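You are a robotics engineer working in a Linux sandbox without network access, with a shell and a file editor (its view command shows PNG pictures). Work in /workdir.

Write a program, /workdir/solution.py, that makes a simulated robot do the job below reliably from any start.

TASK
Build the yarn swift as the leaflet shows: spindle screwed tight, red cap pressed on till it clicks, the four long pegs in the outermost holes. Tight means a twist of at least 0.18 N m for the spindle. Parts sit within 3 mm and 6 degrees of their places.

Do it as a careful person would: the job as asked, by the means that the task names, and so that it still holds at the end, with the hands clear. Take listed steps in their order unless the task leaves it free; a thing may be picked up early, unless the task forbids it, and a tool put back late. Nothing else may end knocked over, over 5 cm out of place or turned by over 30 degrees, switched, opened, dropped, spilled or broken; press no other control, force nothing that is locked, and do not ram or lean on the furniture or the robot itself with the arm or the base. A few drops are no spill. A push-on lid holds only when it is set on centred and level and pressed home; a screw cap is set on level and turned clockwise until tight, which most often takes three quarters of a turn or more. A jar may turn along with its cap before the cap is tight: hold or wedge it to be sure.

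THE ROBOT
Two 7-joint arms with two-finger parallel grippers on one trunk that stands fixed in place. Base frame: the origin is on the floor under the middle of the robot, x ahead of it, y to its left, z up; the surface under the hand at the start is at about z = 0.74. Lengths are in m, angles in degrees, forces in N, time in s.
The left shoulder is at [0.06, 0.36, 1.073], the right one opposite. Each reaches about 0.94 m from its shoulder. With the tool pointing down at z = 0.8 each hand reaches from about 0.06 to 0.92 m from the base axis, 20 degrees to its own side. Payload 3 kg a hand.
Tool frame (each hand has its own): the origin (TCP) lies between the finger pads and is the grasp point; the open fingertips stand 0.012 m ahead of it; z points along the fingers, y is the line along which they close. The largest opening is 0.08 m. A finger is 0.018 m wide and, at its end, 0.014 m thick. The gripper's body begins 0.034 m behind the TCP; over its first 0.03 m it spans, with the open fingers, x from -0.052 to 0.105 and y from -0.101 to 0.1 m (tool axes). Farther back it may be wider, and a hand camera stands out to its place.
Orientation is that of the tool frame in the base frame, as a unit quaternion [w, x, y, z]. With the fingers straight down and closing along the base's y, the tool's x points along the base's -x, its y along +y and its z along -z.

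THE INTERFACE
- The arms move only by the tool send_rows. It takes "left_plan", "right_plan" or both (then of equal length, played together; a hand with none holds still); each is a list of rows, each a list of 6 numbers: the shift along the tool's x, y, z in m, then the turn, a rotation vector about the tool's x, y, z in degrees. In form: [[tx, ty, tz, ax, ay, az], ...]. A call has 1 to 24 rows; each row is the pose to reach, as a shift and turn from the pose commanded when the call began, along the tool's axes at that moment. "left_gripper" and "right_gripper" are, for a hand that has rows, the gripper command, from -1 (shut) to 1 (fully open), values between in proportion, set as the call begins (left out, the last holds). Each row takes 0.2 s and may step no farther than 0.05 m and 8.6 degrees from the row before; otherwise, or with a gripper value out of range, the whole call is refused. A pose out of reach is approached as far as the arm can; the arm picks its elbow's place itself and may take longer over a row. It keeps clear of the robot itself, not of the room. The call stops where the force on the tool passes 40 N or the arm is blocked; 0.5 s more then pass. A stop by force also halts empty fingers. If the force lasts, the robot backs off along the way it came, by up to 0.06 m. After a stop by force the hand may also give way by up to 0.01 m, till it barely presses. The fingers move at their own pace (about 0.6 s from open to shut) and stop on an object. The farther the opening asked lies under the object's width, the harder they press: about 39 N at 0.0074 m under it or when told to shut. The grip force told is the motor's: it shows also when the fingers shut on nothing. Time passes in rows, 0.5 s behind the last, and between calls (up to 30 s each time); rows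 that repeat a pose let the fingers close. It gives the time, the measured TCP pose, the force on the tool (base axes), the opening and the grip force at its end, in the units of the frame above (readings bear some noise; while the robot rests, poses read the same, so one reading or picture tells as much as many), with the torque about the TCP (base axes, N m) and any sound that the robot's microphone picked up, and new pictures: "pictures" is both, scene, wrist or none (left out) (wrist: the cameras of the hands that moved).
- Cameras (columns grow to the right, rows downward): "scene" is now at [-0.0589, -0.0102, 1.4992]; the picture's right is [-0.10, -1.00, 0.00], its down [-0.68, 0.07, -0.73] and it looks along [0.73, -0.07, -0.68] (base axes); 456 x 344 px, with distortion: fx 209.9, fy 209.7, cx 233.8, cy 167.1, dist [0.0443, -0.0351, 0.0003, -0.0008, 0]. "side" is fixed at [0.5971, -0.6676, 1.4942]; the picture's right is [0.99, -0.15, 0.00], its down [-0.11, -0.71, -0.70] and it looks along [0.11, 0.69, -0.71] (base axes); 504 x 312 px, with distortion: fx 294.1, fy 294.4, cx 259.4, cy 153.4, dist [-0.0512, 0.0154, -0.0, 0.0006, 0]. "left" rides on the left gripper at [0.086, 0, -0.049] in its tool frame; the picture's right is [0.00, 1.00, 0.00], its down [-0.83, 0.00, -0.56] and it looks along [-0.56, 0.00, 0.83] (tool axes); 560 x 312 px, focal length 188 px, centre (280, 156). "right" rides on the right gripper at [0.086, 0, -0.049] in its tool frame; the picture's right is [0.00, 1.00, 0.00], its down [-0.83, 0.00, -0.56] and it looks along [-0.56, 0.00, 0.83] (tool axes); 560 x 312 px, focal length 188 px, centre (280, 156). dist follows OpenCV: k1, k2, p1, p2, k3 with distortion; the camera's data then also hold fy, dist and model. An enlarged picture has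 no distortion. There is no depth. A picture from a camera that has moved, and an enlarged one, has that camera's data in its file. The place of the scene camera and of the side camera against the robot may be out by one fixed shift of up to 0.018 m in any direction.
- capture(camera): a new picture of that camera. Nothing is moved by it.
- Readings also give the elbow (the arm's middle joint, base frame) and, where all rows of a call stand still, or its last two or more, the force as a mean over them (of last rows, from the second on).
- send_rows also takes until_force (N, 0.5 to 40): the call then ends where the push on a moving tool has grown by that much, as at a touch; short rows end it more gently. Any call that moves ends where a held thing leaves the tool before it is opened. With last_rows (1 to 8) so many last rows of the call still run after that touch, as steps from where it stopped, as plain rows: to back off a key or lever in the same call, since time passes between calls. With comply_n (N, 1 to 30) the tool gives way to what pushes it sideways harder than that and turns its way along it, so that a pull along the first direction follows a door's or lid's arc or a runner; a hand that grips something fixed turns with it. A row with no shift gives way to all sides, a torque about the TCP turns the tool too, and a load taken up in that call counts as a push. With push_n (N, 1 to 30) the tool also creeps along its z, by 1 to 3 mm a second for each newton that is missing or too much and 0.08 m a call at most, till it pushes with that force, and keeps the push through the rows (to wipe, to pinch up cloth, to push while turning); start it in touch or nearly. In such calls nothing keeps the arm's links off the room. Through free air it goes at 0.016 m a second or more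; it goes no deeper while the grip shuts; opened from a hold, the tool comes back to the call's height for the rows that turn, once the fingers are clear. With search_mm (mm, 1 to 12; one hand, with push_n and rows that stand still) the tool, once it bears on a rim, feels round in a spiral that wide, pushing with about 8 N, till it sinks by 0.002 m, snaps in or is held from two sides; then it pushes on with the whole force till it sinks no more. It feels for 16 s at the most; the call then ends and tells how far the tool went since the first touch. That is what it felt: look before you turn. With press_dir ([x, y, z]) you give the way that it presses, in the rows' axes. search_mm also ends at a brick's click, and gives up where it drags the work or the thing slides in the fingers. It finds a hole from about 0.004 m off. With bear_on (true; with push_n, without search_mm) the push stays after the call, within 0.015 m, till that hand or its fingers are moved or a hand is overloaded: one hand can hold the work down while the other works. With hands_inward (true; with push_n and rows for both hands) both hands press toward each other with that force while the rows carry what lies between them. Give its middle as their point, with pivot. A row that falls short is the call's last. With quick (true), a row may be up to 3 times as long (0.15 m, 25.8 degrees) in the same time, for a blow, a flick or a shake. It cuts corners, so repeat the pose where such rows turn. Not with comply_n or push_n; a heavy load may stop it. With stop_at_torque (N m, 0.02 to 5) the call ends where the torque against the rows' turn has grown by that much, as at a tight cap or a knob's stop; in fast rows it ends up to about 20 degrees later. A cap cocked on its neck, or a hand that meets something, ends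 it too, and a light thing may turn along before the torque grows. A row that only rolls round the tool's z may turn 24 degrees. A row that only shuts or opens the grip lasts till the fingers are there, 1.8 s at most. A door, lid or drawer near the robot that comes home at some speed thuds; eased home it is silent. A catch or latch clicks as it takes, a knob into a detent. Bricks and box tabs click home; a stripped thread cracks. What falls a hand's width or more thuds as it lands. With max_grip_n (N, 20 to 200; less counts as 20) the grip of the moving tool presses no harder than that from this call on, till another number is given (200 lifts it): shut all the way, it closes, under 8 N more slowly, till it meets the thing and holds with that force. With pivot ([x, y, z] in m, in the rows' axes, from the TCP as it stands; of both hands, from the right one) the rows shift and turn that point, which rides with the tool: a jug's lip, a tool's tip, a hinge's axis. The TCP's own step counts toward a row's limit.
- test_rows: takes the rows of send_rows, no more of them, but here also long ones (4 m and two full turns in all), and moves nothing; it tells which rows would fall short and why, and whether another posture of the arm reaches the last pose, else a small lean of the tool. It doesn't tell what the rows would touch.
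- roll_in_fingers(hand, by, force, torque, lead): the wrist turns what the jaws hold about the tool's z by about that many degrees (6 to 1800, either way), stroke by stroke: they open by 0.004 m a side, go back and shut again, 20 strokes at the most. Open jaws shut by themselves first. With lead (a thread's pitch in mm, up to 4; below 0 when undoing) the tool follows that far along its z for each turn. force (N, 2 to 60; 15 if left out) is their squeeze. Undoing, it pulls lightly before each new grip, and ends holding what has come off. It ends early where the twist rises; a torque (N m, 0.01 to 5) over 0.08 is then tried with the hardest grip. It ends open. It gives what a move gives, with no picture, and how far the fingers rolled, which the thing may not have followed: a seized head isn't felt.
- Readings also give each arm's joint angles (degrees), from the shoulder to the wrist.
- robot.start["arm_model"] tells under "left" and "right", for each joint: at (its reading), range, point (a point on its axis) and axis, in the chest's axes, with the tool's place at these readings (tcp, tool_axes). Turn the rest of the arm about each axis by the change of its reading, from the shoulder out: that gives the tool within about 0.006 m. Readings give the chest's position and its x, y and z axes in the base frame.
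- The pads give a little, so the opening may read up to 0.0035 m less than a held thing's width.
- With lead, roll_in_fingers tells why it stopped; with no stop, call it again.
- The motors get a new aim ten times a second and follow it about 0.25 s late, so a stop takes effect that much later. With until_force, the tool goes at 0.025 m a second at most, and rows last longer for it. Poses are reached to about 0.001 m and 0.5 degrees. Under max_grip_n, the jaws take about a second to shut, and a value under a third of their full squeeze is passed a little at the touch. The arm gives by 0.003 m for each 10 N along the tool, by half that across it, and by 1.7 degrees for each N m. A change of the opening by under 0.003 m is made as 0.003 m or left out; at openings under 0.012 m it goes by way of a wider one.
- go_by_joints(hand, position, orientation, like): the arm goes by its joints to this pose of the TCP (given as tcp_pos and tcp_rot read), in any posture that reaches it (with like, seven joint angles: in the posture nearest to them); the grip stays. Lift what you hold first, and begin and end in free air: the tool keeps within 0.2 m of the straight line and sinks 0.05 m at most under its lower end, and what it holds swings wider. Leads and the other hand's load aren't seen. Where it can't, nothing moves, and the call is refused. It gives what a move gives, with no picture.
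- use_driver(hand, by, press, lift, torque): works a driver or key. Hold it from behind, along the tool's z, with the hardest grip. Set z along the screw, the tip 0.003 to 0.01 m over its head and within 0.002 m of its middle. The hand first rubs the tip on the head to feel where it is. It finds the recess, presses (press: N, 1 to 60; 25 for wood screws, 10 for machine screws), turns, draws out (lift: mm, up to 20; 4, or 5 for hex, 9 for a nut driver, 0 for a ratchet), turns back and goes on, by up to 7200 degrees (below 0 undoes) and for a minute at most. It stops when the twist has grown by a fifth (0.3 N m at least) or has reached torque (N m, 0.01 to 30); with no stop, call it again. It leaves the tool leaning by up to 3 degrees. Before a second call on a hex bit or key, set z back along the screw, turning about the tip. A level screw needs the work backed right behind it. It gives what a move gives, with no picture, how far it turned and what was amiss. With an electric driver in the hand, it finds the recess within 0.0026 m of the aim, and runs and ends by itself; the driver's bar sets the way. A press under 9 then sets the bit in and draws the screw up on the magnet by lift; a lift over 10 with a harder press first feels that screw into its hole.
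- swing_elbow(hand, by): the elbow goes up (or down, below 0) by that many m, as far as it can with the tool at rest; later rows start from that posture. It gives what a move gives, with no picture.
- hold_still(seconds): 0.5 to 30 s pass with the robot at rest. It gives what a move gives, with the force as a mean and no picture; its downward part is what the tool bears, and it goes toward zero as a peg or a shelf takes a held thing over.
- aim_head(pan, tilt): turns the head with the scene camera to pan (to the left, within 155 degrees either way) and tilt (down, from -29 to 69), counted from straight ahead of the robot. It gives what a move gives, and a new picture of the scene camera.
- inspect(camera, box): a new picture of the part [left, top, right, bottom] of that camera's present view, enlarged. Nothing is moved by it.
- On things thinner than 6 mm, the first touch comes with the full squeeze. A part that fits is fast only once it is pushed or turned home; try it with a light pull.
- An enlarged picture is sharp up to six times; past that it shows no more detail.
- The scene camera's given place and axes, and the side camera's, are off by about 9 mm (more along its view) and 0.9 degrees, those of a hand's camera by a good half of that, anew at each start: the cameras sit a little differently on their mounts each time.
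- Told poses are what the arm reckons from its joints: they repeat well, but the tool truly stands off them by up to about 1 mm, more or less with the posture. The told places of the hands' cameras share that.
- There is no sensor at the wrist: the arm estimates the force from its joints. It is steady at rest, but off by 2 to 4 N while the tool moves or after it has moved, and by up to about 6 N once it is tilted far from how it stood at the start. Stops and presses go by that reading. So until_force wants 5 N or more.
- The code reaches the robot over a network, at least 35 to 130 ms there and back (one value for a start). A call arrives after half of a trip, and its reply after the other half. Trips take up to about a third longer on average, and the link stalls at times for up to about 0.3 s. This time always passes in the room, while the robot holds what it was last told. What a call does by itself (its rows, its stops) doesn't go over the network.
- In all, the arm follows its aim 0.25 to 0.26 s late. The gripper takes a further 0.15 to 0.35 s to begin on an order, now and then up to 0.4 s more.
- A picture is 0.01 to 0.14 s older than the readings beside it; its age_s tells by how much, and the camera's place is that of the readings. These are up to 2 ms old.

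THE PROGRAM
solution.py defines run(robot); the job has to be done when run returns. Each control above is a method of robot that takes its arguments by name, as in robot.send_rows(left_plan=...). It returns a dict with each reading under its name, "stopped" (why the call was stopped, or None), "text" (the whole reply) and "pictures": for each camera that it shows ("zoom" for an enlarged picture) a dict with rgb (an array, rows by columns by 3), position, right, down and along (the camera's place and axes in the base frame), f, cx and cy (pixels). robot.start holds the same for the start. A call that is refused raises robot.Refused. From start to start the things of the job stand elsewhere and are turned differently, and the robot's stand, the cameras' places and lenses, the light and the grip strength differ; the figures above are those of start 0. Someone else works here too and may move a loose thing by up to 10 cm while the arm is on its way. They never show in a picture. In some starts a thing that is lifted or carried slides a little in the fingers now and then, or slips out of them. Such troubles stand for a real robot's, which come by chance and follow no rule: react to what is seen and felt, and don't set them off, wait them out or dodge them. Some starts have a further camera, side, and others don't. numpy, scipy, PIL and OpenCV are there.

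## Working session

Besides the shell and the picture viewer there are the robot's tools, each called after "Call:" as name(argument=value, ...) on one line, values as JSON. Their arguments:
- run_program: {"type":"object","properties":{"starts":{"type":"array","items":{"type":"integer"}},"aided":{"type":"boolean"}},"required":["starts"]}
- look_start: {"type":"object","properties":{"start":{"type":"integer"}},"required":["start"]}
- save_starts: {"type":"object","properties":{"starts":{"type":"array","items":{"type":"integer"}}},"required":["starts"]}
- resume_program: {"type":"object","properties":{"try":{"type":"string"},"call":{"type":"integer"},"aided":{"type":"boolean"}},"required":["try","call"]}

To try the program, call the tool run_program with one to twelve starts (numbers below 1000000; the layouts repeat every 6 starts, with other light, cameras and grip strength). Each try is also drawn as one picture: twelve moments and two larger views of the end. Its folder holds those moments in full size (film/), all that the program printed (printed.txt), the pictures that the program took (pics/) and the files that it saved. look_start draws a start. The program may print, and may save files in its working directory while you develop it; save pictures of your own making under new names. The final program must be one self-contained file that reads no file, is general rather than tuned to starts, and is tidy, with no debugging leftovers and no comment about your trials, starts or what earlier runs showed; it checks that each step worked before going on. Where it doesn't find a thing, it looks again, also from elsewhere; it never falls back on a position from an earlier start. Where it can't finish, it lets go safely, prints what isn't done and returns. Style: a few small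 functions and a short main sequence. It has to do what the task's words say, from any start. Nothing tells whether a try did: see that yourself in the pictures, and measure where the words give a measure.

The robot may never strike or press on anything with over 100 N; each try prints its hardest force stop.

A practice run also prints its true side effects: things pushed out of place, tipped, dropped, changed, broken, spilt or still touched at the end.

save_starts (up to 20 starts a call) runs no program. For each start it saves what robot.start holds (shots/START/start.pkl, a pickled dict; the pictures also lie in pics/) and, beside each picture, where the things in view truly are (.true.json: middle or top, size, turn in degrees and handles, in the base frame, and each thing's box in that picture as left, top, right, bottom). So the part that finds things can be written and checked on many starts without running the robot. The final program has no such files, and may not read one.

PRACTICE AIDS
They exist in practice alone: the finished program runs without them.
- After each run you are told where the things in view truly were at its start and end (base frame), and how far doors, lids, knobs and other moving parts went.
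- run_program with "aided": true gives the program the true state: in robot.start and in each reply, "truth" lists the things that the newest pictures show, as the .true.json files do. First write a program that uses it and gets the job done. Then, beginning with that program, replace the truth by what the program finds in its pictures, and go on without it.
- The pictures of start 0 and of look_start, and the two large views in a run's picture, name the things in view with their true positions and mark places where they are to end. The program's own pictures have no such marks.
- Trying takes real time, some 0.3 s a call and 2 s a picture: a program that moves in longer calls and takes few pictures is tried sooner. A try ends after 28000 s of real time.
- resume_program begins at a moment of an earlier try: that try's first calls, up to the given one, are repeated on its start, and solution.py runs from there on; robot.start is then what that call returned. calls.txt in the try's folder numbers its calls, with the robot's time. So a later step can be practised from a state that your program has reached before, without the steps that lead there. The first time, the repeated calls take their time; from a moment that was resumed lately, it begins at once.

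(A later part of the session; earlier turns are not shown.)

```bash
cd /workdir; cat dev/c_kit.py dev/d_hand.py
```

```text
# ---------------------------------------------------------------- the kit

class Thing:
    """A part or a tray. Its origin is the middle of its underside; sizes are given in mm."""

    def __init__(self, name, size, colours, outline, tray=None, slot=None, blocks=None):
        self.name, self.colours, self.outline, self.tray = name, colours, outline, tray
        self.size = vec(*size) * MM
        self.is_round, self.is_slim = size[0] == size[1], size[2] > 4 * size[0]
        self.slot = None if slot is None else Pose(vec(*slot) * MM)
        self.blocks = np.array(blocks or [(size[0] / 2, size[1] / 2, 0, size[2])]) * MM
        self.hull = np.vstack([self.surface(*block) for block in self.blocks])
        self.play = 2 if self.is_slim and not blocks else 0.2
        self.whole = self
        self.pose = self.seat = None
        self.built = self.astray = False

    def surface(self, l, w, z0, z1):
        if self.is_round:
            rim = circle(l / MM, 0)[::3, :2] * MM
        else:
            rim = np.array([(x, y) for x in np.linspace(-l, l, int(l / 0.005)) for y in (-w, w)])
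        return np.array([(x, y, z) for x, y in rim for z in np.linspace(z0, z1, 2 + int((z1 - z0) / 0.025))])

    @property
    def middle(self):
        return self.pose(Z * self.size[2] / 2)

    def gaps(self, points):
        """For each block, how far the points lie beside it and over it."""
        x, y, z = self.pose.inverse()(points).T
        return [(np.hypot(x, y) - l if self.is_round else np.maximum(abs(x) - l, abs(y) - w), z - top)
                for l, w, _, top in self.blocks]

    def distance(self, points):
        """How far the points keep from the thing and from the space under it."""
        return min(np.maximum(beside, over + MM).min() for beside, over in self.gaps(points))

    def laid(self, point, yaw, lean=0):
        """Its pose when it rests on the table with its middle over the point."""
        R = turn(Z * yaw) @ turn(Y * lean)
        return Pose(point - vec(*R[:2, 2] * self.size[2] / 2, (self.hull @ R[2]).min()), R)

    def levelled(self, pose, point=None, spin=0):
        """The pose set level on the table: where it is, or at another point and turned."""
        point = vec(*pose(Z * self.size[2] / 2)[:2], TABLE) if point is None else point
        return self.laid(point, heading(pose.R[:, 1]) - 90 + spin, 90 * round(pose.lean / 90))

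    def rests(self, place):
        """The ways in which it may lie at a place on the table."""
        if not self.is_round:
            return [place]
        if self.is_slim:
            return [place] + [self.laid(place.p, place.yaw + yaw, 90) for yaw in (0, 180)]
        if self.size[2] < self.size[0] / 2:
            return [place] + [self.laid(place.p, yaw, 90) for yaw in range(0, 180, 15)]
        return [place, self.laid(place.p, 0, 180)] + [self.laid(place.p, yaw, 90) for yaw in range(0, 360, 20)]

    def screens(self, margin):
        return [(self.pose, vec(-l, -w, z0) - margin, vec(l, w, z1) + margin) for l, w, z0, z1 in self.blocks]


PEG_HOLES = [(s * r, 4.75) for s in (1, -1) for r in (130, 170, 210)]
ANY = ("white", "pale", "dark", "brass", "red")


class Kit:
    def __init__(self):
        pale = ("pale",)
        self.board = Thing("parts board", (190, 130, 24), ANY, bar(190, 130, 24))
        self.holder = Thing("peg holder", (230, 50, 20), pale, bar(230, 50, 20))
        self.foot = Thing("swift foot", (240, 40, 20), pale, bar(240, 40, 20, [(0, 4.2), (0, 7)], 1))
        self.cross = Thing("cross foot", (240, 40, 20), pale, bar(240, 40, 20, [(0, 4.5)], -1))
        self.dark = Thing("dark arm", (460, 30, 16), ("dark",), bar(460, 30, 16, PEG_HOLES + [(0, 4.2)], 1))
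        self.pale = Thing("pale arm", (460, 30, 16), pale,
                          bar(460, 30, 16, PEG_HOLES + [(0, 4.2), (75, 3.4), (-75, 3.4)], -1))
        self.spindle = Thing("spindle", (8, 8, 80), ("white",), spindle_outline, self.board,
                             (-40, -35, 6), [(4, 4, 0, 80), (15, 15, 18, 34)])
        self.spacer = Thing("spacer ring", (36, 36, 10), ("dark",), ring(18, 10), self.board, (-55, 35, 32))
        self.bearing = Thing("bearing washer", (42, 42, 5), ("white",), ring(21, 5), self.board, (10, 35, 32))
        self.washer = Thing("top washer", (28, 28, 5), ("brass",), ring(14, 5), self.board, (65, 35, 32))
        self.cap = Thing("red cap", (26, 26, 24), ("red",), turned((12, 0), (12, 9.5), (12.9, 15), (11, 21), (5.5, 24)), self.board, (40, -35, 24))
        self.pegs = [Thing(f"skein peg {i + 1}", (14, 14, 104), pale, turned((3, 0), (4.5, 1.5), (4.5, 14), (7, 14), (6.95, 100.2), (4, 104.4)), self.holder, (x, 0, 6.3))
                     for i, x in enumerate((-45, 0, 45, 90))]
        self.blue = Thing("yarn end peg", (13, 13, 54), ("blue",), turned((2, 0), (3, 1), (3, 14), (6.5, 14), (6.5, 50.6), (3.7, 54.2)), self.holder, (-90, 0, 6.3))
        self.rotor = [self.dark, self.pale, *self.pegs, self.blue]
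        self.things = [self.board, self.holder, self.foot, self.cross, self.dark, self.pale, self.spindle,
                       self.spacer, self.bearing, self.washer, self.cap, *self.pegs, self.blue]


# ---------------------------------------------------------------- hands

REACH = 0.708
WRIST = vec(0, 0, -0.207)


def shell(x0, x1, w, z0, z1):
    """Points on the face and the sides of a box."""
    xs, ys = np.linspace(x0, x1, 5), np.linspace(-w, w, 2 + w // 5)
    return [(x, y, z) for z in np.linspace(z0, z1, 3) for x in xs for y in ys if z == z0 or x in (x0, x1) or abs(y) == w]


BODY = np.array(shell(-24, 24, 103, -33, -110) + shell(-55, -24, 21, -43, -88) + shell(73, 117, 21, -46, -92))


def gripper_hull(opening):
    """Points on the fingers and on the gripper's body, in the tool's frame."""
    w = opening / 2 / MM
    tips = [(x, w + y, z) for x, z in ((-9, -5), (9, -5), (-9, 9), (9, 9), (-6, 12), (6, 12), (0, 12))
            for y in (0, 7, 14.5)]
    shanks = [(x, w + y, z) for x in (-10, 10) for y, z in ((16, -7), (23, -18), (32, -30))]
    half = np.array(tips + shanks)
    return np.vstack([half, half * (1, -1, 1), BODY]) * MM


def sidestep(tries):
    """A spiral of small shifts, to find a hole that was just missed."""
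    return towards(137 * tries) * 0.3 * np.sqrt(tries) * MM


class Hand:
    def __init__(self, robot, name, reading, sounds):
        self.robot, self.name, self.reading, self.sounds = robot, name, reading, sounds
        self.sign = 1 if name == "left" else -1
        self.shoulder = vec(0.06, 0.36 * self.sign, 1.073)
        self.mount, self.calibrated = Pose(CAMERA, CAMERA_AXES), False
        self.load = self.grasp = self.origin = None

    def call(self, control, **arguments):
        reply = getattr(self.robot, control)(**arguments)
        self.reading.update(reply)
        self.sounds += [line for line in reply["text"].splitlines() if line.startswith("heard")]
        if self.load:
            self.load.pose = self.pose * self.grasp
            if "left the tool" in (reply.get("stopped") or ""):
                part, self.load = self.load, None
                raise Lost(part, "slipped out of the fingers")
        return reply

    @property
    def pose(self):
        w, x, y, z = self.reading[self.name + "_tcp_rot"]
        return Pose(self.reading[self.name + "_tcp_pos"], Rotation.from_quat([x, y, z, w]).as_matrix())

    @property
    def force(self):
        return vec(*self.reading[self.name + "_wrist_force"])

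    @property
    def opening(self):
        return self.reading[self.name + "_opening"]

    def mid_side(self, pose):
        """The camera's heading with the wrist in the middle of its range."""
        return heading(pose(WRIST) - self.shoulder) + 135 * self.sign

    def side(self, pose):
        """The camera's heading, counted so that the wrist turns through its own range."""
        middle = self.mid_side(pose)
        return middle + wrap(heading(pose.R[:, 1]) + 90 - middle)

    def stretch(self, pose):
        """How far the wrist lies from the shoulder."""
        arm = (pose(WRIST) - self.shoulder) @ pose.R
        return np.hypot(arm[2], norm(arm[:2]) - 0.088)

    def reaches(self, pose):
        folded = norm(np.cross(pose.p - self.shoulder, pose.R[:, 2])) < 0.34
        return self.stretch(pose) < REACH and not folded and abs(self.side(pose) - self.mid_side(pose)) < 156

    def path(self, start, goal, step=0.04, spin=7):
        """Poses on the straight way; it bends towards the shoulder where it would leave the arm's reach."""
        a, b = self.side(start), self.side(goal)
        first = turn(-Z * a) @ start.R
        rest = rotvec(turn(-Z * b) @ goal.R @ first.T)
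        n = int(np.hypot(norm(goal.p - start.p) / step, (abs(b - a) + norm(rest)) / spin)) + 1
        poses = [Pose(start.p + f * (goal.p - start.p), turn(Z * (a + f * (b - a))) @ turn(f * rest) @ first)
                 for f in np.arange(1, n + 1) / n]
        limit = max(REACH, self.stretch(start), self.stretch(goal))
        return [p.moved(towards(heading(self.shoulder - p.p)) * max(0, self.stretch(p) - limit)) for p in poses]

    def follow(self, poses, width=None, **options):
        if width is not None:
            options[self.name + "_gripper"] = float(np.clip(width / 0.04 - 1, -1, 1))
        for chunk in np.array_split(poses, (len(poses) - 1) // 24 + 1):
            steps = [self.pose.inverse() * pose for pose in chunk]
            options[self.name + "_plan"] = [np.r_[s.p, rotvec(s.R)].tolist() for s in steps]
            reply = self.call("send_rows", **options)
            short = self.pose.inverse() * chunk[-1]
            if "out of reach" in reply["text"] and (norm(short.p) > 2 * MM or norm(rotvec(short.R)) > 1.5):
                reply["stopped"] = reply["stopped"] or "out of reach"
            if reply["stopped"]:
                break
        return reply

    def move(self, *goals, step=0.04, spin=7, **options):
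        poses = [self.pose]
        for goal in goals:
            poses += self.path(poses[-1], goal, step, spin) + [goal]
        reply = self.follow(poses[1:], **options)
        if "left the tool" in (reply["stopped"] or ""):
            return self.move(goals[-1], step=step, spin=spin, **options)
        return reply

    def approach(self, goal, within=3 * MM, step=0.005):
        """Goes gently down to a goal that should be free; gives whether it got there and met nothing."""
        free = self.force[2]
        for _ in range(4):
            self.move(goal, step=step, spin=step * 750, until_force=10)
            meets, short = self.force[2] - free > 7, norm(self.pose.p - goal.p)
            if meets or short < within:
                break
        return not meets and short < 3 * MM

    def rise(self, height, **options):
        return self.move(self.pose.moved(Z * height), **options)

    def jaws(self, width):
        return self.follow([self.pose] * 5, width)

    def relax(self):
        """Gives way until the tool no longer pushes."""
        for _ in range(5):
            if norm(self.force) < 3.5:
                break
            self.move(self.pose.moved(self.force * vec(0.2, 0.2, 0.35) * MM))

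    def feel_load(self):
        if not -4 * MM < self.opening - self.load.size[1] < 2 * MM:
            part, self.load = self.load, None
            self.jaws(self.opening + 0.012)
            raise Lost(part, "is not in the fingers")

    def carry(self, *goals, **options):
        """Moves so that the load comes to the goals."""
        return self.move(*(goal * self.grasp.inverse() for goal in goals), **options)

    def ease(self, seat, edges, stop=0):
        """Feels the load down to `stop` over its seat, in small steps past the edges at these heights;
        where it bears, it tries again a little to the side. Gives whether it got there."""
        self.carry(seat.moved(Z * (edges[0] + 2.5 * MM)), step=2 * MM, until_force=8)
        free, tries = self.force[2], 0
        log = []  # DEBUG
        for _ in range(80):
            height, bears = self.load.pose.p[2] - seat.p[2], self.force[2] - free > 4.5 + 0.3 * tries
            log.append("%.1f:%.0f%s" % (height / MM, self.force[2] - free, "*" * int(bears)))  # DEBUG
            tries += bears
            if height < stop + (3 if bears else 0.8) * MM or tries > 12:
                break
            step = 1.5 if bears else -0.8 if any(abs(height - edge) < 3 * MM for edge in edges) else -2
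            shift = Z * max(stop, height + step * MM) + sidestep(tries)
            self.carry(seat.moved(shift, Z * 0.3 * np.sqrt(tries) * (-1) ** tries))
        print("   eased", tries, *log)  # DEBUG
        return height < stop + 3 * MM

    def straighten(self):
        """Brings the elbow back over the shoulder where it has wandered; the hand has to be in free air."""
        joints = vec(*self.reading[self.name + "_joint angles"])
        if abs(joints[2]) > 25:
            with suppress(self.robot.Refused):
                self.call("go_by_joints", hand=self.name, position=self.reading[self.name + "_tcp_pos"],
                          orientation=self.reading[self.name + "_tcp_rot"], like=list(joints * (0, 0, 0, 1, 0, 1, 1)))

    def press(self, force, spin=0, rows=3, **options):
        """Pushes straight down, and turns clockwise about the vertical meanwhile."""
        poses = [self.pose.moved(0, -Z * spin * (k + 1) / rows) for k in range(rows)]
        return self.follow(poses, push_n=force, press_dir=(-self.pose.R[2]).tolist(), **options)

    def slide(self, goal, force):
        """Moves slowly while it keeps pushing down."""
        return self.move(goal, step=2.5 * MM, spin=3, push_n=force, press_dir=(-self.pose.R[2]).tolist())

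    def screens(self):
        """The fingers and the gripper's body, as boxes."""
        w = self.opening / 2
        boxes = [((-0.01, w - 0.5 * MM, -0.008), (0.01, w + 0.016, 0.0125)),
                 ((-0.012, w + 0.006, -0.02), (0.012, w + 0.026, -0.005)),
                 ((-0.016, w + 0.006, -0.06), (0.016, w + 0.05, -0.018)),
                 ((-0.024, 0, -0.11), (0.024, 0.103, -0.032))]
        return [(self.pose * Pose((0, 0, 0), np.diag([1, s, 1])), vec(*low), vec(*high))
                for low, high in boxes for s in (1, -1)]

    def picture(self, points=None, margin=0.01):
        """A new picture, enlarged so that it holds the points with a margin."""
        box = np.array([0, 0, 560, 312])
        if points is not None:
            d = (self.pose * self.mount).inverse()(np.reshape(points, (-1, 3)))
            d[:, 2] = np.maximum(d[:, 2], 0.03)
            u, pad = d[:, :2] / d[:, 2:] * 188 + (280, 156), margin * 188 / d[:, 2:]
            low, high = np.maximum((u - pad).min(0), 0), np.minimum((u + pad).max(0), (560, 312))
            half = np.clip(((high - low) / (560, 312)).max(), 0.2, 1) * vec(280, 156)
            middle = np.clip((low + high) / 2, half, (560, 312) - half)
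            box = np.r_[middle - half, middle + half].round().astype(int)
        if box[2] - box[0] > 500:
            data = self.call("capture", camera=self.name)["pictures"][self.name]
        else:
            data = self.call("inspect", camera=self.name, box=box.tolist())["pictures"]["zoom"]
        return Picture(data, self.pose, self.mount, self.screens())

    def calibrate(self):
        """Finds how the camera sits on the gripper from where it sees the open fingers."""
        outline = fingers(self.opening)
        tcp, ray = self.pose, self.pose.R @ CAMERA / norm(CAMERA)
        for margin, half in ((0.025, 18), (0.006, 2)):
            picture = self.picture(tcp(outline(None)[:, :3] * MM), margin)
            picture.screens = []
            axes = (tcp.R[:, 1], np.cross(tcp.R[:, 1], ray))
            guesses = [scan(picture, outline, tcp.moved(ray * d * MM), half, 0, axes)[0] for d in grid(half - 2, 2)]
            seen, quality = best_fit(picture, outline, guesses, (30, 30, 30, 1, 1, 1), tcp)
            print("   calibrate %.2f" % quality)  # DEBUG
            if quality < 0.55:
                raise Trouble(f"the {self.name} camera does not see its fingers")
            self.mount = seen.inverse() * picture.camera
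        self.calibrated = True
```

```bash
cd /workdir; cat dev/e_bench.py
```

```text
# ---------------------------------------------------------------- the bench

HOVER = 0.075
HIGH = 0.97


def both_ways(pose):
    return [pose, pose * flat(0, 0, 0, 180)]


def nearer_way(pose, like):
    return min(both_ways(pose), key=lambda way: abs(wrap(way.yaw - like.yaw)))


def any_way(pose):
    return [flat(*pose.p, yaw) for yaw in range(0, 360, 10)]


def bar_grips(offsets, tilts):
    """Grips across a bar, as the tool's pose in the bar's frame; the bar's middle lies on the camera's side."""
    return [Pose(-towards(side) * offset * MM + Z * 0.016, tool(side, tilt))
            for offset in offsets for tilt in tilts for side in (0, 180)]


def round_grips(part, height, tilts, depths=(0,)):
    """Grips on an upright round part, those with the camera on its far side first."""
    away = heading(part.pose.p - vec(0.06, np.sign(part.pose.p[1]) * 0.36, 0)) - part.pose.yaw
    axes = [tool(away + side, tilt) for tilt in tilts for side in sorted(range(-90, 91, 10), key=abs)]
    return [Pose((Z * height - R[:, 2] * depth) * MM, R) for depth in depths for R in axes]


def fallen_grips(part, shares, tilts, sides=(180,)):
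    """Grips at these shares of the length of a round part that fell over; at side 180 the camera faces its foot."""
    axes = [turn(-Y * 90 * round(part.pose.lean / 90)) @ tool(side, tilt) for tilt in tilts for side in sides]
    return [Pose(Z * share * part.size[2] - R[:, 2] * depth * MM, R)
            for R in axes for share in shares for depth in (2, 5, 7.5, 10.5)]


def loose_grips(part):
    """Any grip by which a part can be moved about on the table."""
    if not part.is_round:
        grips = bar_grips((35, 60, -35, 80, -60, 95, -80, 108, -100), (0, 10, 20, 30, -10, 40))
        return [grip for grip in grips if part.distance((part.pose * grip)(BODY * MM)) > 3 * MM]
    if part.pose.lean > 45:
        return fallen_grips(part, (0.6, 0.75, 0.9), (0, 20, 40), (180, 0))
    return round_grips(part, part.size[2] / 2 / MM, (0,), (0, 11))


class Bench(Kit):
    """Both hands, and where everything was last seen."""

    def __init__(self, robot):
        super().__init__()
        reading, self.sounds = dict(robot.start), []
        self.hands = [Hand(robot, name, reading, self.sounds) for name in ("right", "left")]
        self.edge = None
        self.helper = None
        self.surveys = 0

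    # ------------------------------------------------------------ moving

    def clearance(self, points, skip=()):
        return min([t.distance(points) for t in self.things if t.pose and t not in skip], default=1)

    def admits(self, hand, tcp, part, margin=2 * MM, shut=False):
        """Whether the hand can hold the part at this pose without touching anything else."""
        if not hand.reaches(tcp.moved((tcp.p - hand.shoulder) * margin)):
            return False
        points = tcp(gripper_hull(0 if shut else part.size[1] + 0.012))
        return points[:, 2].min() > TABLE + MM and self.clearance(points, [part]) > margin

    def travel(self, hand, goal, width=None):
        """Goes to the goal at the lowest height at which the way is clear, even if a round load slides down."""
        points = gripper_hull(max(hand.opening, width or 0))
        if hand.load:
            sag = Z * 0.02 * (hand.load.is_round and hand.load.pose.lean < 30)
            points = np.vstack([points, hand.grasp(hand.load.hull), hand.grasp(hand.load.hull - sag)])
        elif hand.pose.p[2] > HIGH:
            hand.straighten()
        start, lowest = hand.pose, min(max(hand.pose.p[2], goal.p[2]), 0.92)
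        for z in np.arange(lowest, lowest + 0.25, 0.012):
            up, over = (pose.moved(Z * max(0, z - pose.p[2])) for pose in (start, goal))
            swept = np.vstack([pose(points) for pose in hand.path(up, over, 0.02, 5)])
            if self.clearance(swept, [hand.load]) > 0.009 and swept[:, 2].min() > TABLE + 2 * MM:
                break
        stopped = hand.move(up, over, step=0.025 if hand.load else 0.04, width=width)["stopped"]
        if stopped or z > goal.p[2] and not hand.approach(goal):
            raise Trouble(f"the {hand.name} hand was stopped on its way")

    def retire(self, hand):
        rest = Pose((0.52, 0.5 * hand.sign, 0.98), tool(45 * hand.sign, 0))
        if norm(hand.pose.p - rest.p) > 0.01 and hand is not self.helper:
            self.travel(hand, rest)

    def nearest(self, point):
        return min(self.hands, key=lambda hand: norm(hand.shoulder - point))

    def other(self, hand):
        return next(other for other in self.hands if other is not hand)

    def make_way(self, hand):
        self.retire(self.other(hand))

    def points_near(self, point):
        """Points on the table, the nearest first."""
        points = [vec(self.edge + x, y, TABLE) for x in np.arange(0.05, 0.3, 0.04) for y in grid(0.56, 0.04)]
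        return sorted(points, key=lambda p: norm(p - point))

    # ------------------------------------------------------------ looking

    def overlook(self, hand):
        """Takes the hand high over the table, to another place each time."""
        x, y = ((0.57, 0.22), (0.6, 0.36), (0.53, 0.28))[self.surveys % 3]
        if not self.surveys:
            hand.rise(max(0.0, 1.0 - hand.pose.p[2]))
        self.travel(hand, Pose((x, y * hand.sign, 1.04), tool(0, 38)), None if hand.load else 0.08)

    def survey(self):
        """Looks over the whole table and notes where the trays and the loose bars lie."""
        for hand in sorted(self.hands, key=lambda hand: hand.sign * hand.pose.p[1]):
            self.overlook(hand)
        self.surveys += 1
        for hand in self.hands:
            if not hand.calibrated:
                hand.calibrate()
        pictures = [hand.picture() for hand in self.hands]
        floor = top_view(pictures, TABLE, ("table", "white"))[:, 80:-80].mean(1) < 0.3
        self.edge = self.edge or CELLS[np.flatnonzero(floor[:70]).max(initial=0), 0, 0]
        found = [t for t in self.things if t.built]
        for kind in ([self.board], [self.dark], [self.pale], [self.holder, self.foot, self.cross]):
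            sought = [t for t in kind if not t.built and not self.holding(t)]
            places = [flat(*t.pose.p[:2], TABLE, t.pose.yaw) for t in sought if t.pose]
            places += self.spots(pictures, kind[0], 0.015, found, len(kind) + 1)
            if self.board in kind:
                places += [place * flat(0, 0, 0, 90) for place in places]
            for pose, quality, thing in self.identify(sought, places):
                if quality > 0.6 and thing not in found and all(norm(pose.p - t.pose.p) > 0.025 for t in found):
                    thing.pose, thing.astray = nearer_way(thing.levelled(pose), thing.pose or pose), False
                    found.append(thing)
        for tray, mark in ((self.holder, self.blue), (self.board, self.cap)):
            if tray.pose and not mark.pose:
                tray.pose = max(both_ways(tray.pose),
                                key=lambda way: likeness(pictures, (way * mark.slot)(mark.hull), mark.colours[0]))
        for thing in self.things:
            if thing.tray and thing.tray.pose and not (thing.astray or self.holding(thing)):
                thing.pose = thing.tray.pose * thing.slot
        missing = [t.name for t in self.things if not t.pose]
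        if missing:
            raise Trouble("not found: " + ", ".join(missing))

    def spots(self, pictures, thing, height, taken=(), count=1, lying=False):
        """Where patches of the thing's colour and shape show, apart from the things that are taken."""
        view = top_view(pictures, TABLE + height, thing.colours) * (CELLS[..., 0] > self.edge)
        width = 2 * thing.blocks[:, 1].max()
        for other in taken:
            cells = np.abs((CELLS - other.pose.p[:2]) @ other.pose.R[:2, :2])
            view[np.all(cells < other.size[:2] / 2 + 8 * MM, axis=2)] = 0
        shape = (thing.size[2], 0.014, False) if lying else (max(thing.size[0], width), width, thing.is_round)
        found = patches(view.astype(np.float32), *shape, count)
        return [flat(x, y, TABLE, yaw) for score, x, y, yaw in found if score > 0.3]

    def identify(self, things, places):
        """How well each thing fits about at each place on the table, as (pose, quality, thing), the best first."""
        fits = []
        for place in places:
            sure = [pose for pose, quality, _ in fits if quality > 0.88]
            if len(sure) < len(things) and all(norm(place.p - pose.p) > 0.02 for pose in sure):
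                hand = min(self.hands, key=lambda hand: norm(hand.pose.p - place.p))
                picture = hand.picture(place(things[0].hull), 0.03)
                for thing in things:
                    guesses = scan(picture, thing.outline, place, 40, 6, count=3)
                    fits.append((*best_fit(picture, thing.outline, guesses, (20, 20, 3, 0.5, 0.5, 9)), thing))
                pose, quality, thing = max(fits[-len(things):], key=lambda f: f[1])  # DEBUG
                log_fit(picture, thing.outline, pose, quality, thing.name, ["%.2f" % f[1] for f in fits[-len(things):]], prior=place)  # DEBUG
        return sorted(fits, key=lambda found: -found[1])

    def settle(self, part, pose):
        """Where the part would come to rest on whatever lies under this pose."""
        middle = Z * part.size[2] / 2
        under = [t for t in self.things if t is not part and t.distance(pose(part.hull)) < 0.03]

        def dropped(roll, pitch):
            swung = pose.swung(roll * towards(along) + pitch * towards(along + 90), pose(middle))
            points = swung(part.hull)
            room = [over[beside < 0].min(initial=1) for t in under for beside, over in t.gaps(points)]
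            return swung.moved(-Z * min(room + [points[:, 2].min() - TABLE]))

        along = heading(pose.R[:, 2] if pose.lean > 45 else pose.R[:, 0])
        rolls, pitches = [0] if pose.lean > 45 else grid(18, 6), grid(24, 1)
        if part.is_slim and pose.lean < 45:
            return dropped(0, 0)
        return min((dropped(roll, pitch) for roll in rolls for pitch in pitches), key=lambda p: p(middle)[2])

    def steadied(self, part, pose, within):
        """A loose part's measured pose, set down on what lies under it if it nearly rests there."""
        rest = pose if part.built else self.settle(part, part.levelled(pose))
        return rest if np.abs(rest(part.hull) - pose(part.hull)).max() < within else pose

    def whereabouts(self, thing, picture):
        """The poses that a thing gone astray may have, in groups that one close look covers."""
        if thing.built:
            height = thing.pose.p[2] - TABLE
            spots = self.spots([picture], thing, height + thing.size[2], (), 3)
            return [[thing.pose]] + [[spot.moved(Z * height)] for spot in spots]
        taken = [t for t in self.things if (t.is_round or t.colours == thing.colours)
                 and t is not thing and not t.built and not t.astray]
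        spots = [spot for lying in {False, thing.is_slim} for spot in self.spots([picture], thing, 0.02, taken, 4, lying)]
        spots = sorted(spots + [flat(*thing.middle[:2], TABLE, thing.pose.yaw)], key=lambda spot: norm(spot.p - thing.middle))
        known = [[pose] for pose in (thing.tray and thing.tray.pose * thing.slot, thing.seat) if pose]
        return known + [thing.rests(spot) for spot in spots]

    def examine(self, hand, thing, poses):
        """The best fit near these poses, or on top of what lies there, and its quality."""
        def best(poses):
            guesses = [guess for pose in poses for guess in scan(picture, thing.outline, pose, 22, 8, count=2)]
            fits = [fit(picture, thing.outline, guess, vec(9, 9, lean, lean, lean, 3)) for guess in guesses]
            return max(((pose, quality * possible(pose)) for pose, quality in fits), key=lambda found: found[1])

        def possible(pose):
            return pose.lean < 45 or all(t.distance(pose(thing.hull)) > -5 * MM for t in solids)

        solids = [t for t in self.things if t is not thing and not t.is_round and t.pose.p[2] < TABLE + 5 * MM]
        lean = 0.3 if thing.built else 2
        picture = self.view(hand, thing, 30, np.vstack([pose(thing.hull) for pose in poses]))
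        fits = [best(poses)]
        for pose in [] if thing.built else [thing.levelled(fits[0][0]), *poses[:3]]:
            settled = self.settle(thing, pose)
            fits += [best([settled])] if norm(settled.p - pose.p) > 2 * MM else []
        log_fit(picture, thing.outline, *max(fits, key=lambda found: found[1]), thing.name, "find", prior=poses[0])  # DEBUG
        return max(fits, key=lambda found: found[1])

    def find(self, thing):
        """Looks from above, and from two more places, for a thing that fell or was knocked."""
        last, slot = thing.middle, thing.tray and thing.tray.pose * thing.slot
        hand = self.nearest(last)
        self.make_way(hand)
        for x, y in ((-0.1, 0), (-0.04, 0.12), (-0.14, -0.08)):
            above = (np.clip(last[0] + x, 0.5, 0.72), np.clip(last[1] + y * hand.sign, -0.55, 0.55), 1.0)
            self.travel(hand, Pose(above, tool(0, 38)), None if hand.load else 0.08)
            pose, quality = None, 0.52
            for poses in self.whereabouts(thing, hand.picture()):
                if quality < 0.66:
                    pose, quality = max((pose, quality), self.examine(hand, thing, poses), key=lambda found: found[1])
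            if pose:
                thing.tray = thing.tray if slot and norm(pose.p - slot.p) < 0.011 and pose.lean < 9 else None
                pose = pose if thing.is_round else nearer_way(pose, thing.pose)
                self.place(thing, flat(*pose.p[:2], slot.p[2]) if thing.tray else self.steadied(thing, pose, 6 * MM))
                return
        thing.pose = slot or thing.pose

    def view(self, hand, thing, margin, points=None):
        """A picture of the thing, with all that may hide it."""
        if points is None:
            points = thing.pose(thing.hull[np.abs(thing.hull[:, 0]) < 0.125])
        picture = hand.picture(points, (margin + 4) * MM)
        for other in self.things:
            if other.pose and other not in (thing, thing.whole):
                picture.screens += other.screens(MM if other is hand.load else -2 * MM)
        return picture

    def sight(self, hand, thing, half, swing=0, spread=None, points=None, outline=None):
        """Measures a thing that stands within half (mm) and swing (degrees) of where it was last seen."""
        outline, upright = outline or thing.outline, thing.pose.lean < 3
        play = thing.play if upright else 0.2
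        askew = abs(wrap(thing.pose.lean, 90)) > 3
        spread = spread or ((9, 9, 2, 3, 3, 3) if askew else (9, 9, 0.5, play, play, 3))
        swing = 0 if thing.is_round and upright else swing or half / 3
        picture = self.view(hand, thing, half, points)
        guesses = scan(picture, outline, thing.pose, half, swing, pivot=thing.pose.p if thing.built else None)
        pose, quality = best_fit(picture, outline, guesses, spread)
        log_fit(picture, outline, pose, quality, thing.name, prior=thing.pose)  # DEBUG
        if quality < (0.38 if norm(pose.p - thing.pose.p) < 3 * MM else 0.52):
            raise Lost(thing, "is not seen where it should be")
        self.place(thing, self.steadied(thing, pose, 2 * MM) if thing.is_round and not thing.tray else pose)

    def place(self, thing, pose):
        """Notes a thing's pose; if it is part of the swift, the other parts go with it."""
        hub, was, whole = self.foot.pose.p, thing.pose, thing.whole
        shift, spin = (pose.p - was.p) * (1, 1, 0), wrap(pose.yaw - was.yaw) * (not thing.is_round)
        if norm((was.p - hub)[:2]) > 0.05:
            shift, spin = 0, wrap(heading(pose.p - hub) - heading(was.p - hub))
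        group = self.rotor if whole in self.rotor else [self.foot, self.cross]
        for other in self.things if whole.built else ():
            angle = Z * spin * (other in group)
            other.seat = other.seat and other.seat.swung(angle, hub).moved(shift)
            other.pose = other.pose.swung(angle, hub).moved(shift) if other.built else other.pose
        thing.pose = pose

    def seated(self, part):
        """Whether the part was last seen in its seat; if so it counts as built from now on."""
        seen, seat = part.pose, part.seat
        if seat and not self.holding(part) and not part.built:
            if norm(seen.p - seat.p) < 9 * MM and seen.p[2] - seat.p[2] < 3 * MM and seen.lean < 5:
                part.pose, part.tray, part.built = seat, None, True
                self.place(part, flat(*seen.p[:2], seat.p[2], seen.yaw))
        return part.built

    # ------------------------------------------------------------ handling

    def holding(self, part):
        return next((hand for hand in self.hands if hand.load is part), None)

    def choose(self, part, pose, grips, goals, margin=2 * MM, shut=False):
        """The first grip, and its hand, that serves with the part at the pose and at one of its goals, if any."""
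        hands = sorted(set(self.hands) - {self.helper}, key=lambda hand: norm(hand.shoulder - pose.p))
        for grip in grips:
            for hand in hands:
                ends = (self.admits(hand, goal * grip, part, shut=shut) for goal in goals)
                if self.admits(hand, pose * grip, part, margin, shut) and (not goals or any(ends)):
                    return hand, grip
        return None, None

    def close_on(self, hand, part, grip):
        goal = part.pose * grip
        if not (hand.approach(goal.moved(Z * 0.03)) and hand.approach(goal, 0.7 * MM)):
            hand.rise(0.03, step=0.01)
            raise Lost(part, "cannot be reached: the hand meets something")
        hand.jaws(0)

    def pick(self, part, grips, goals):
        """Finds the part and closes a hand on it."""
        if self.holding(part):
            return self.holding(part)
        for half in (14, 4):
            hand, grip = self.choose(part, part.pose, grips, goals)
            if not hand:
                raise Trouble(f"no way to grip the {part.name}")
            hover = (part.pose * grip).moved(Z * HOVER)
            if half < 14 and norm(hover.p - hand.pose.p) < 0.02 and norm(rotvec(hover.R @ hand.pose.R.T)) < 12:
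                break
            self.make_way(hand)
            self.travel(hand, hover, part.size[1] + 0.012)
            self.sight(hand, part, half)
        self.close_on(hand, part, grip)
        hand.load, hand.grasp, hand.origin = part, hand.pose.inverse() * part.pose, part.pose
        hand.grasp.p[1] -= hand.grasp(grip.p)[1]
        hand.feel_load()
        return hand

    def check_load(self, hand):
        """Measures anew how the load sits in the fingers; it may have slid or swung between them."""
        def measure(picture, pose, half, swing):
            guesses = scan(picture, part.outline, pose, half, swing, hand.pose.R.T[[0, 2]], hand.pose.p, 1 + half // 5)
            return best_fit(picture, part.outline, guesses, [3] * 6)

        hand.feel_load()
        part = hand.load
        picture = self.view(hand, part, 2)
        pose, quality = measure(picture, part.pose, 2, 0)
        log_fit(picture, part.outline, pose, quality, "held " + part.name, prior=part.pose)  # DEBUG
        if quality < 0.8:
            picture = self.view(hand, part, 30)
            for half, swing in ((10, 10), (24, 2), (40, 24)):
                other = measure(picture, part.pose, half, swing)
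                if other[1] > quality + 0.1:
                    pose, quality = other
                    log_fit(picture, part.outline, pose, quality, "held " + part.name, "wide", prior=part.pose)  # DEBUG
        if quality < 0.4:
            raise Trouble(f"the {part.name} is not seen in the fingers")
        hand.grasp, part.pose = hand.pose.inverse() * pose, pose

    def release(self, hand):
        part, hand.load = hand.load, None
        hand.relax()
        hand.jaws(part.size[1] + 0.012)
        hand.rise(HOVER, step=0.02)

    def put_back(self, hand):
        """Returns the load, if there is one, to where it was taken."""
        if hand.load:
            hand.load.astray = True
            self.make_way(hand)
            self.travel(hand, hand.origin.moved(Z * 0.04) * hand.grasp.inverse())
            with suppress(Trouble):
                self.check_load(hand)
        if hand.load:
            hand.ease(hand.origin, (0.018, 0.012))
            self.release(hand)
```

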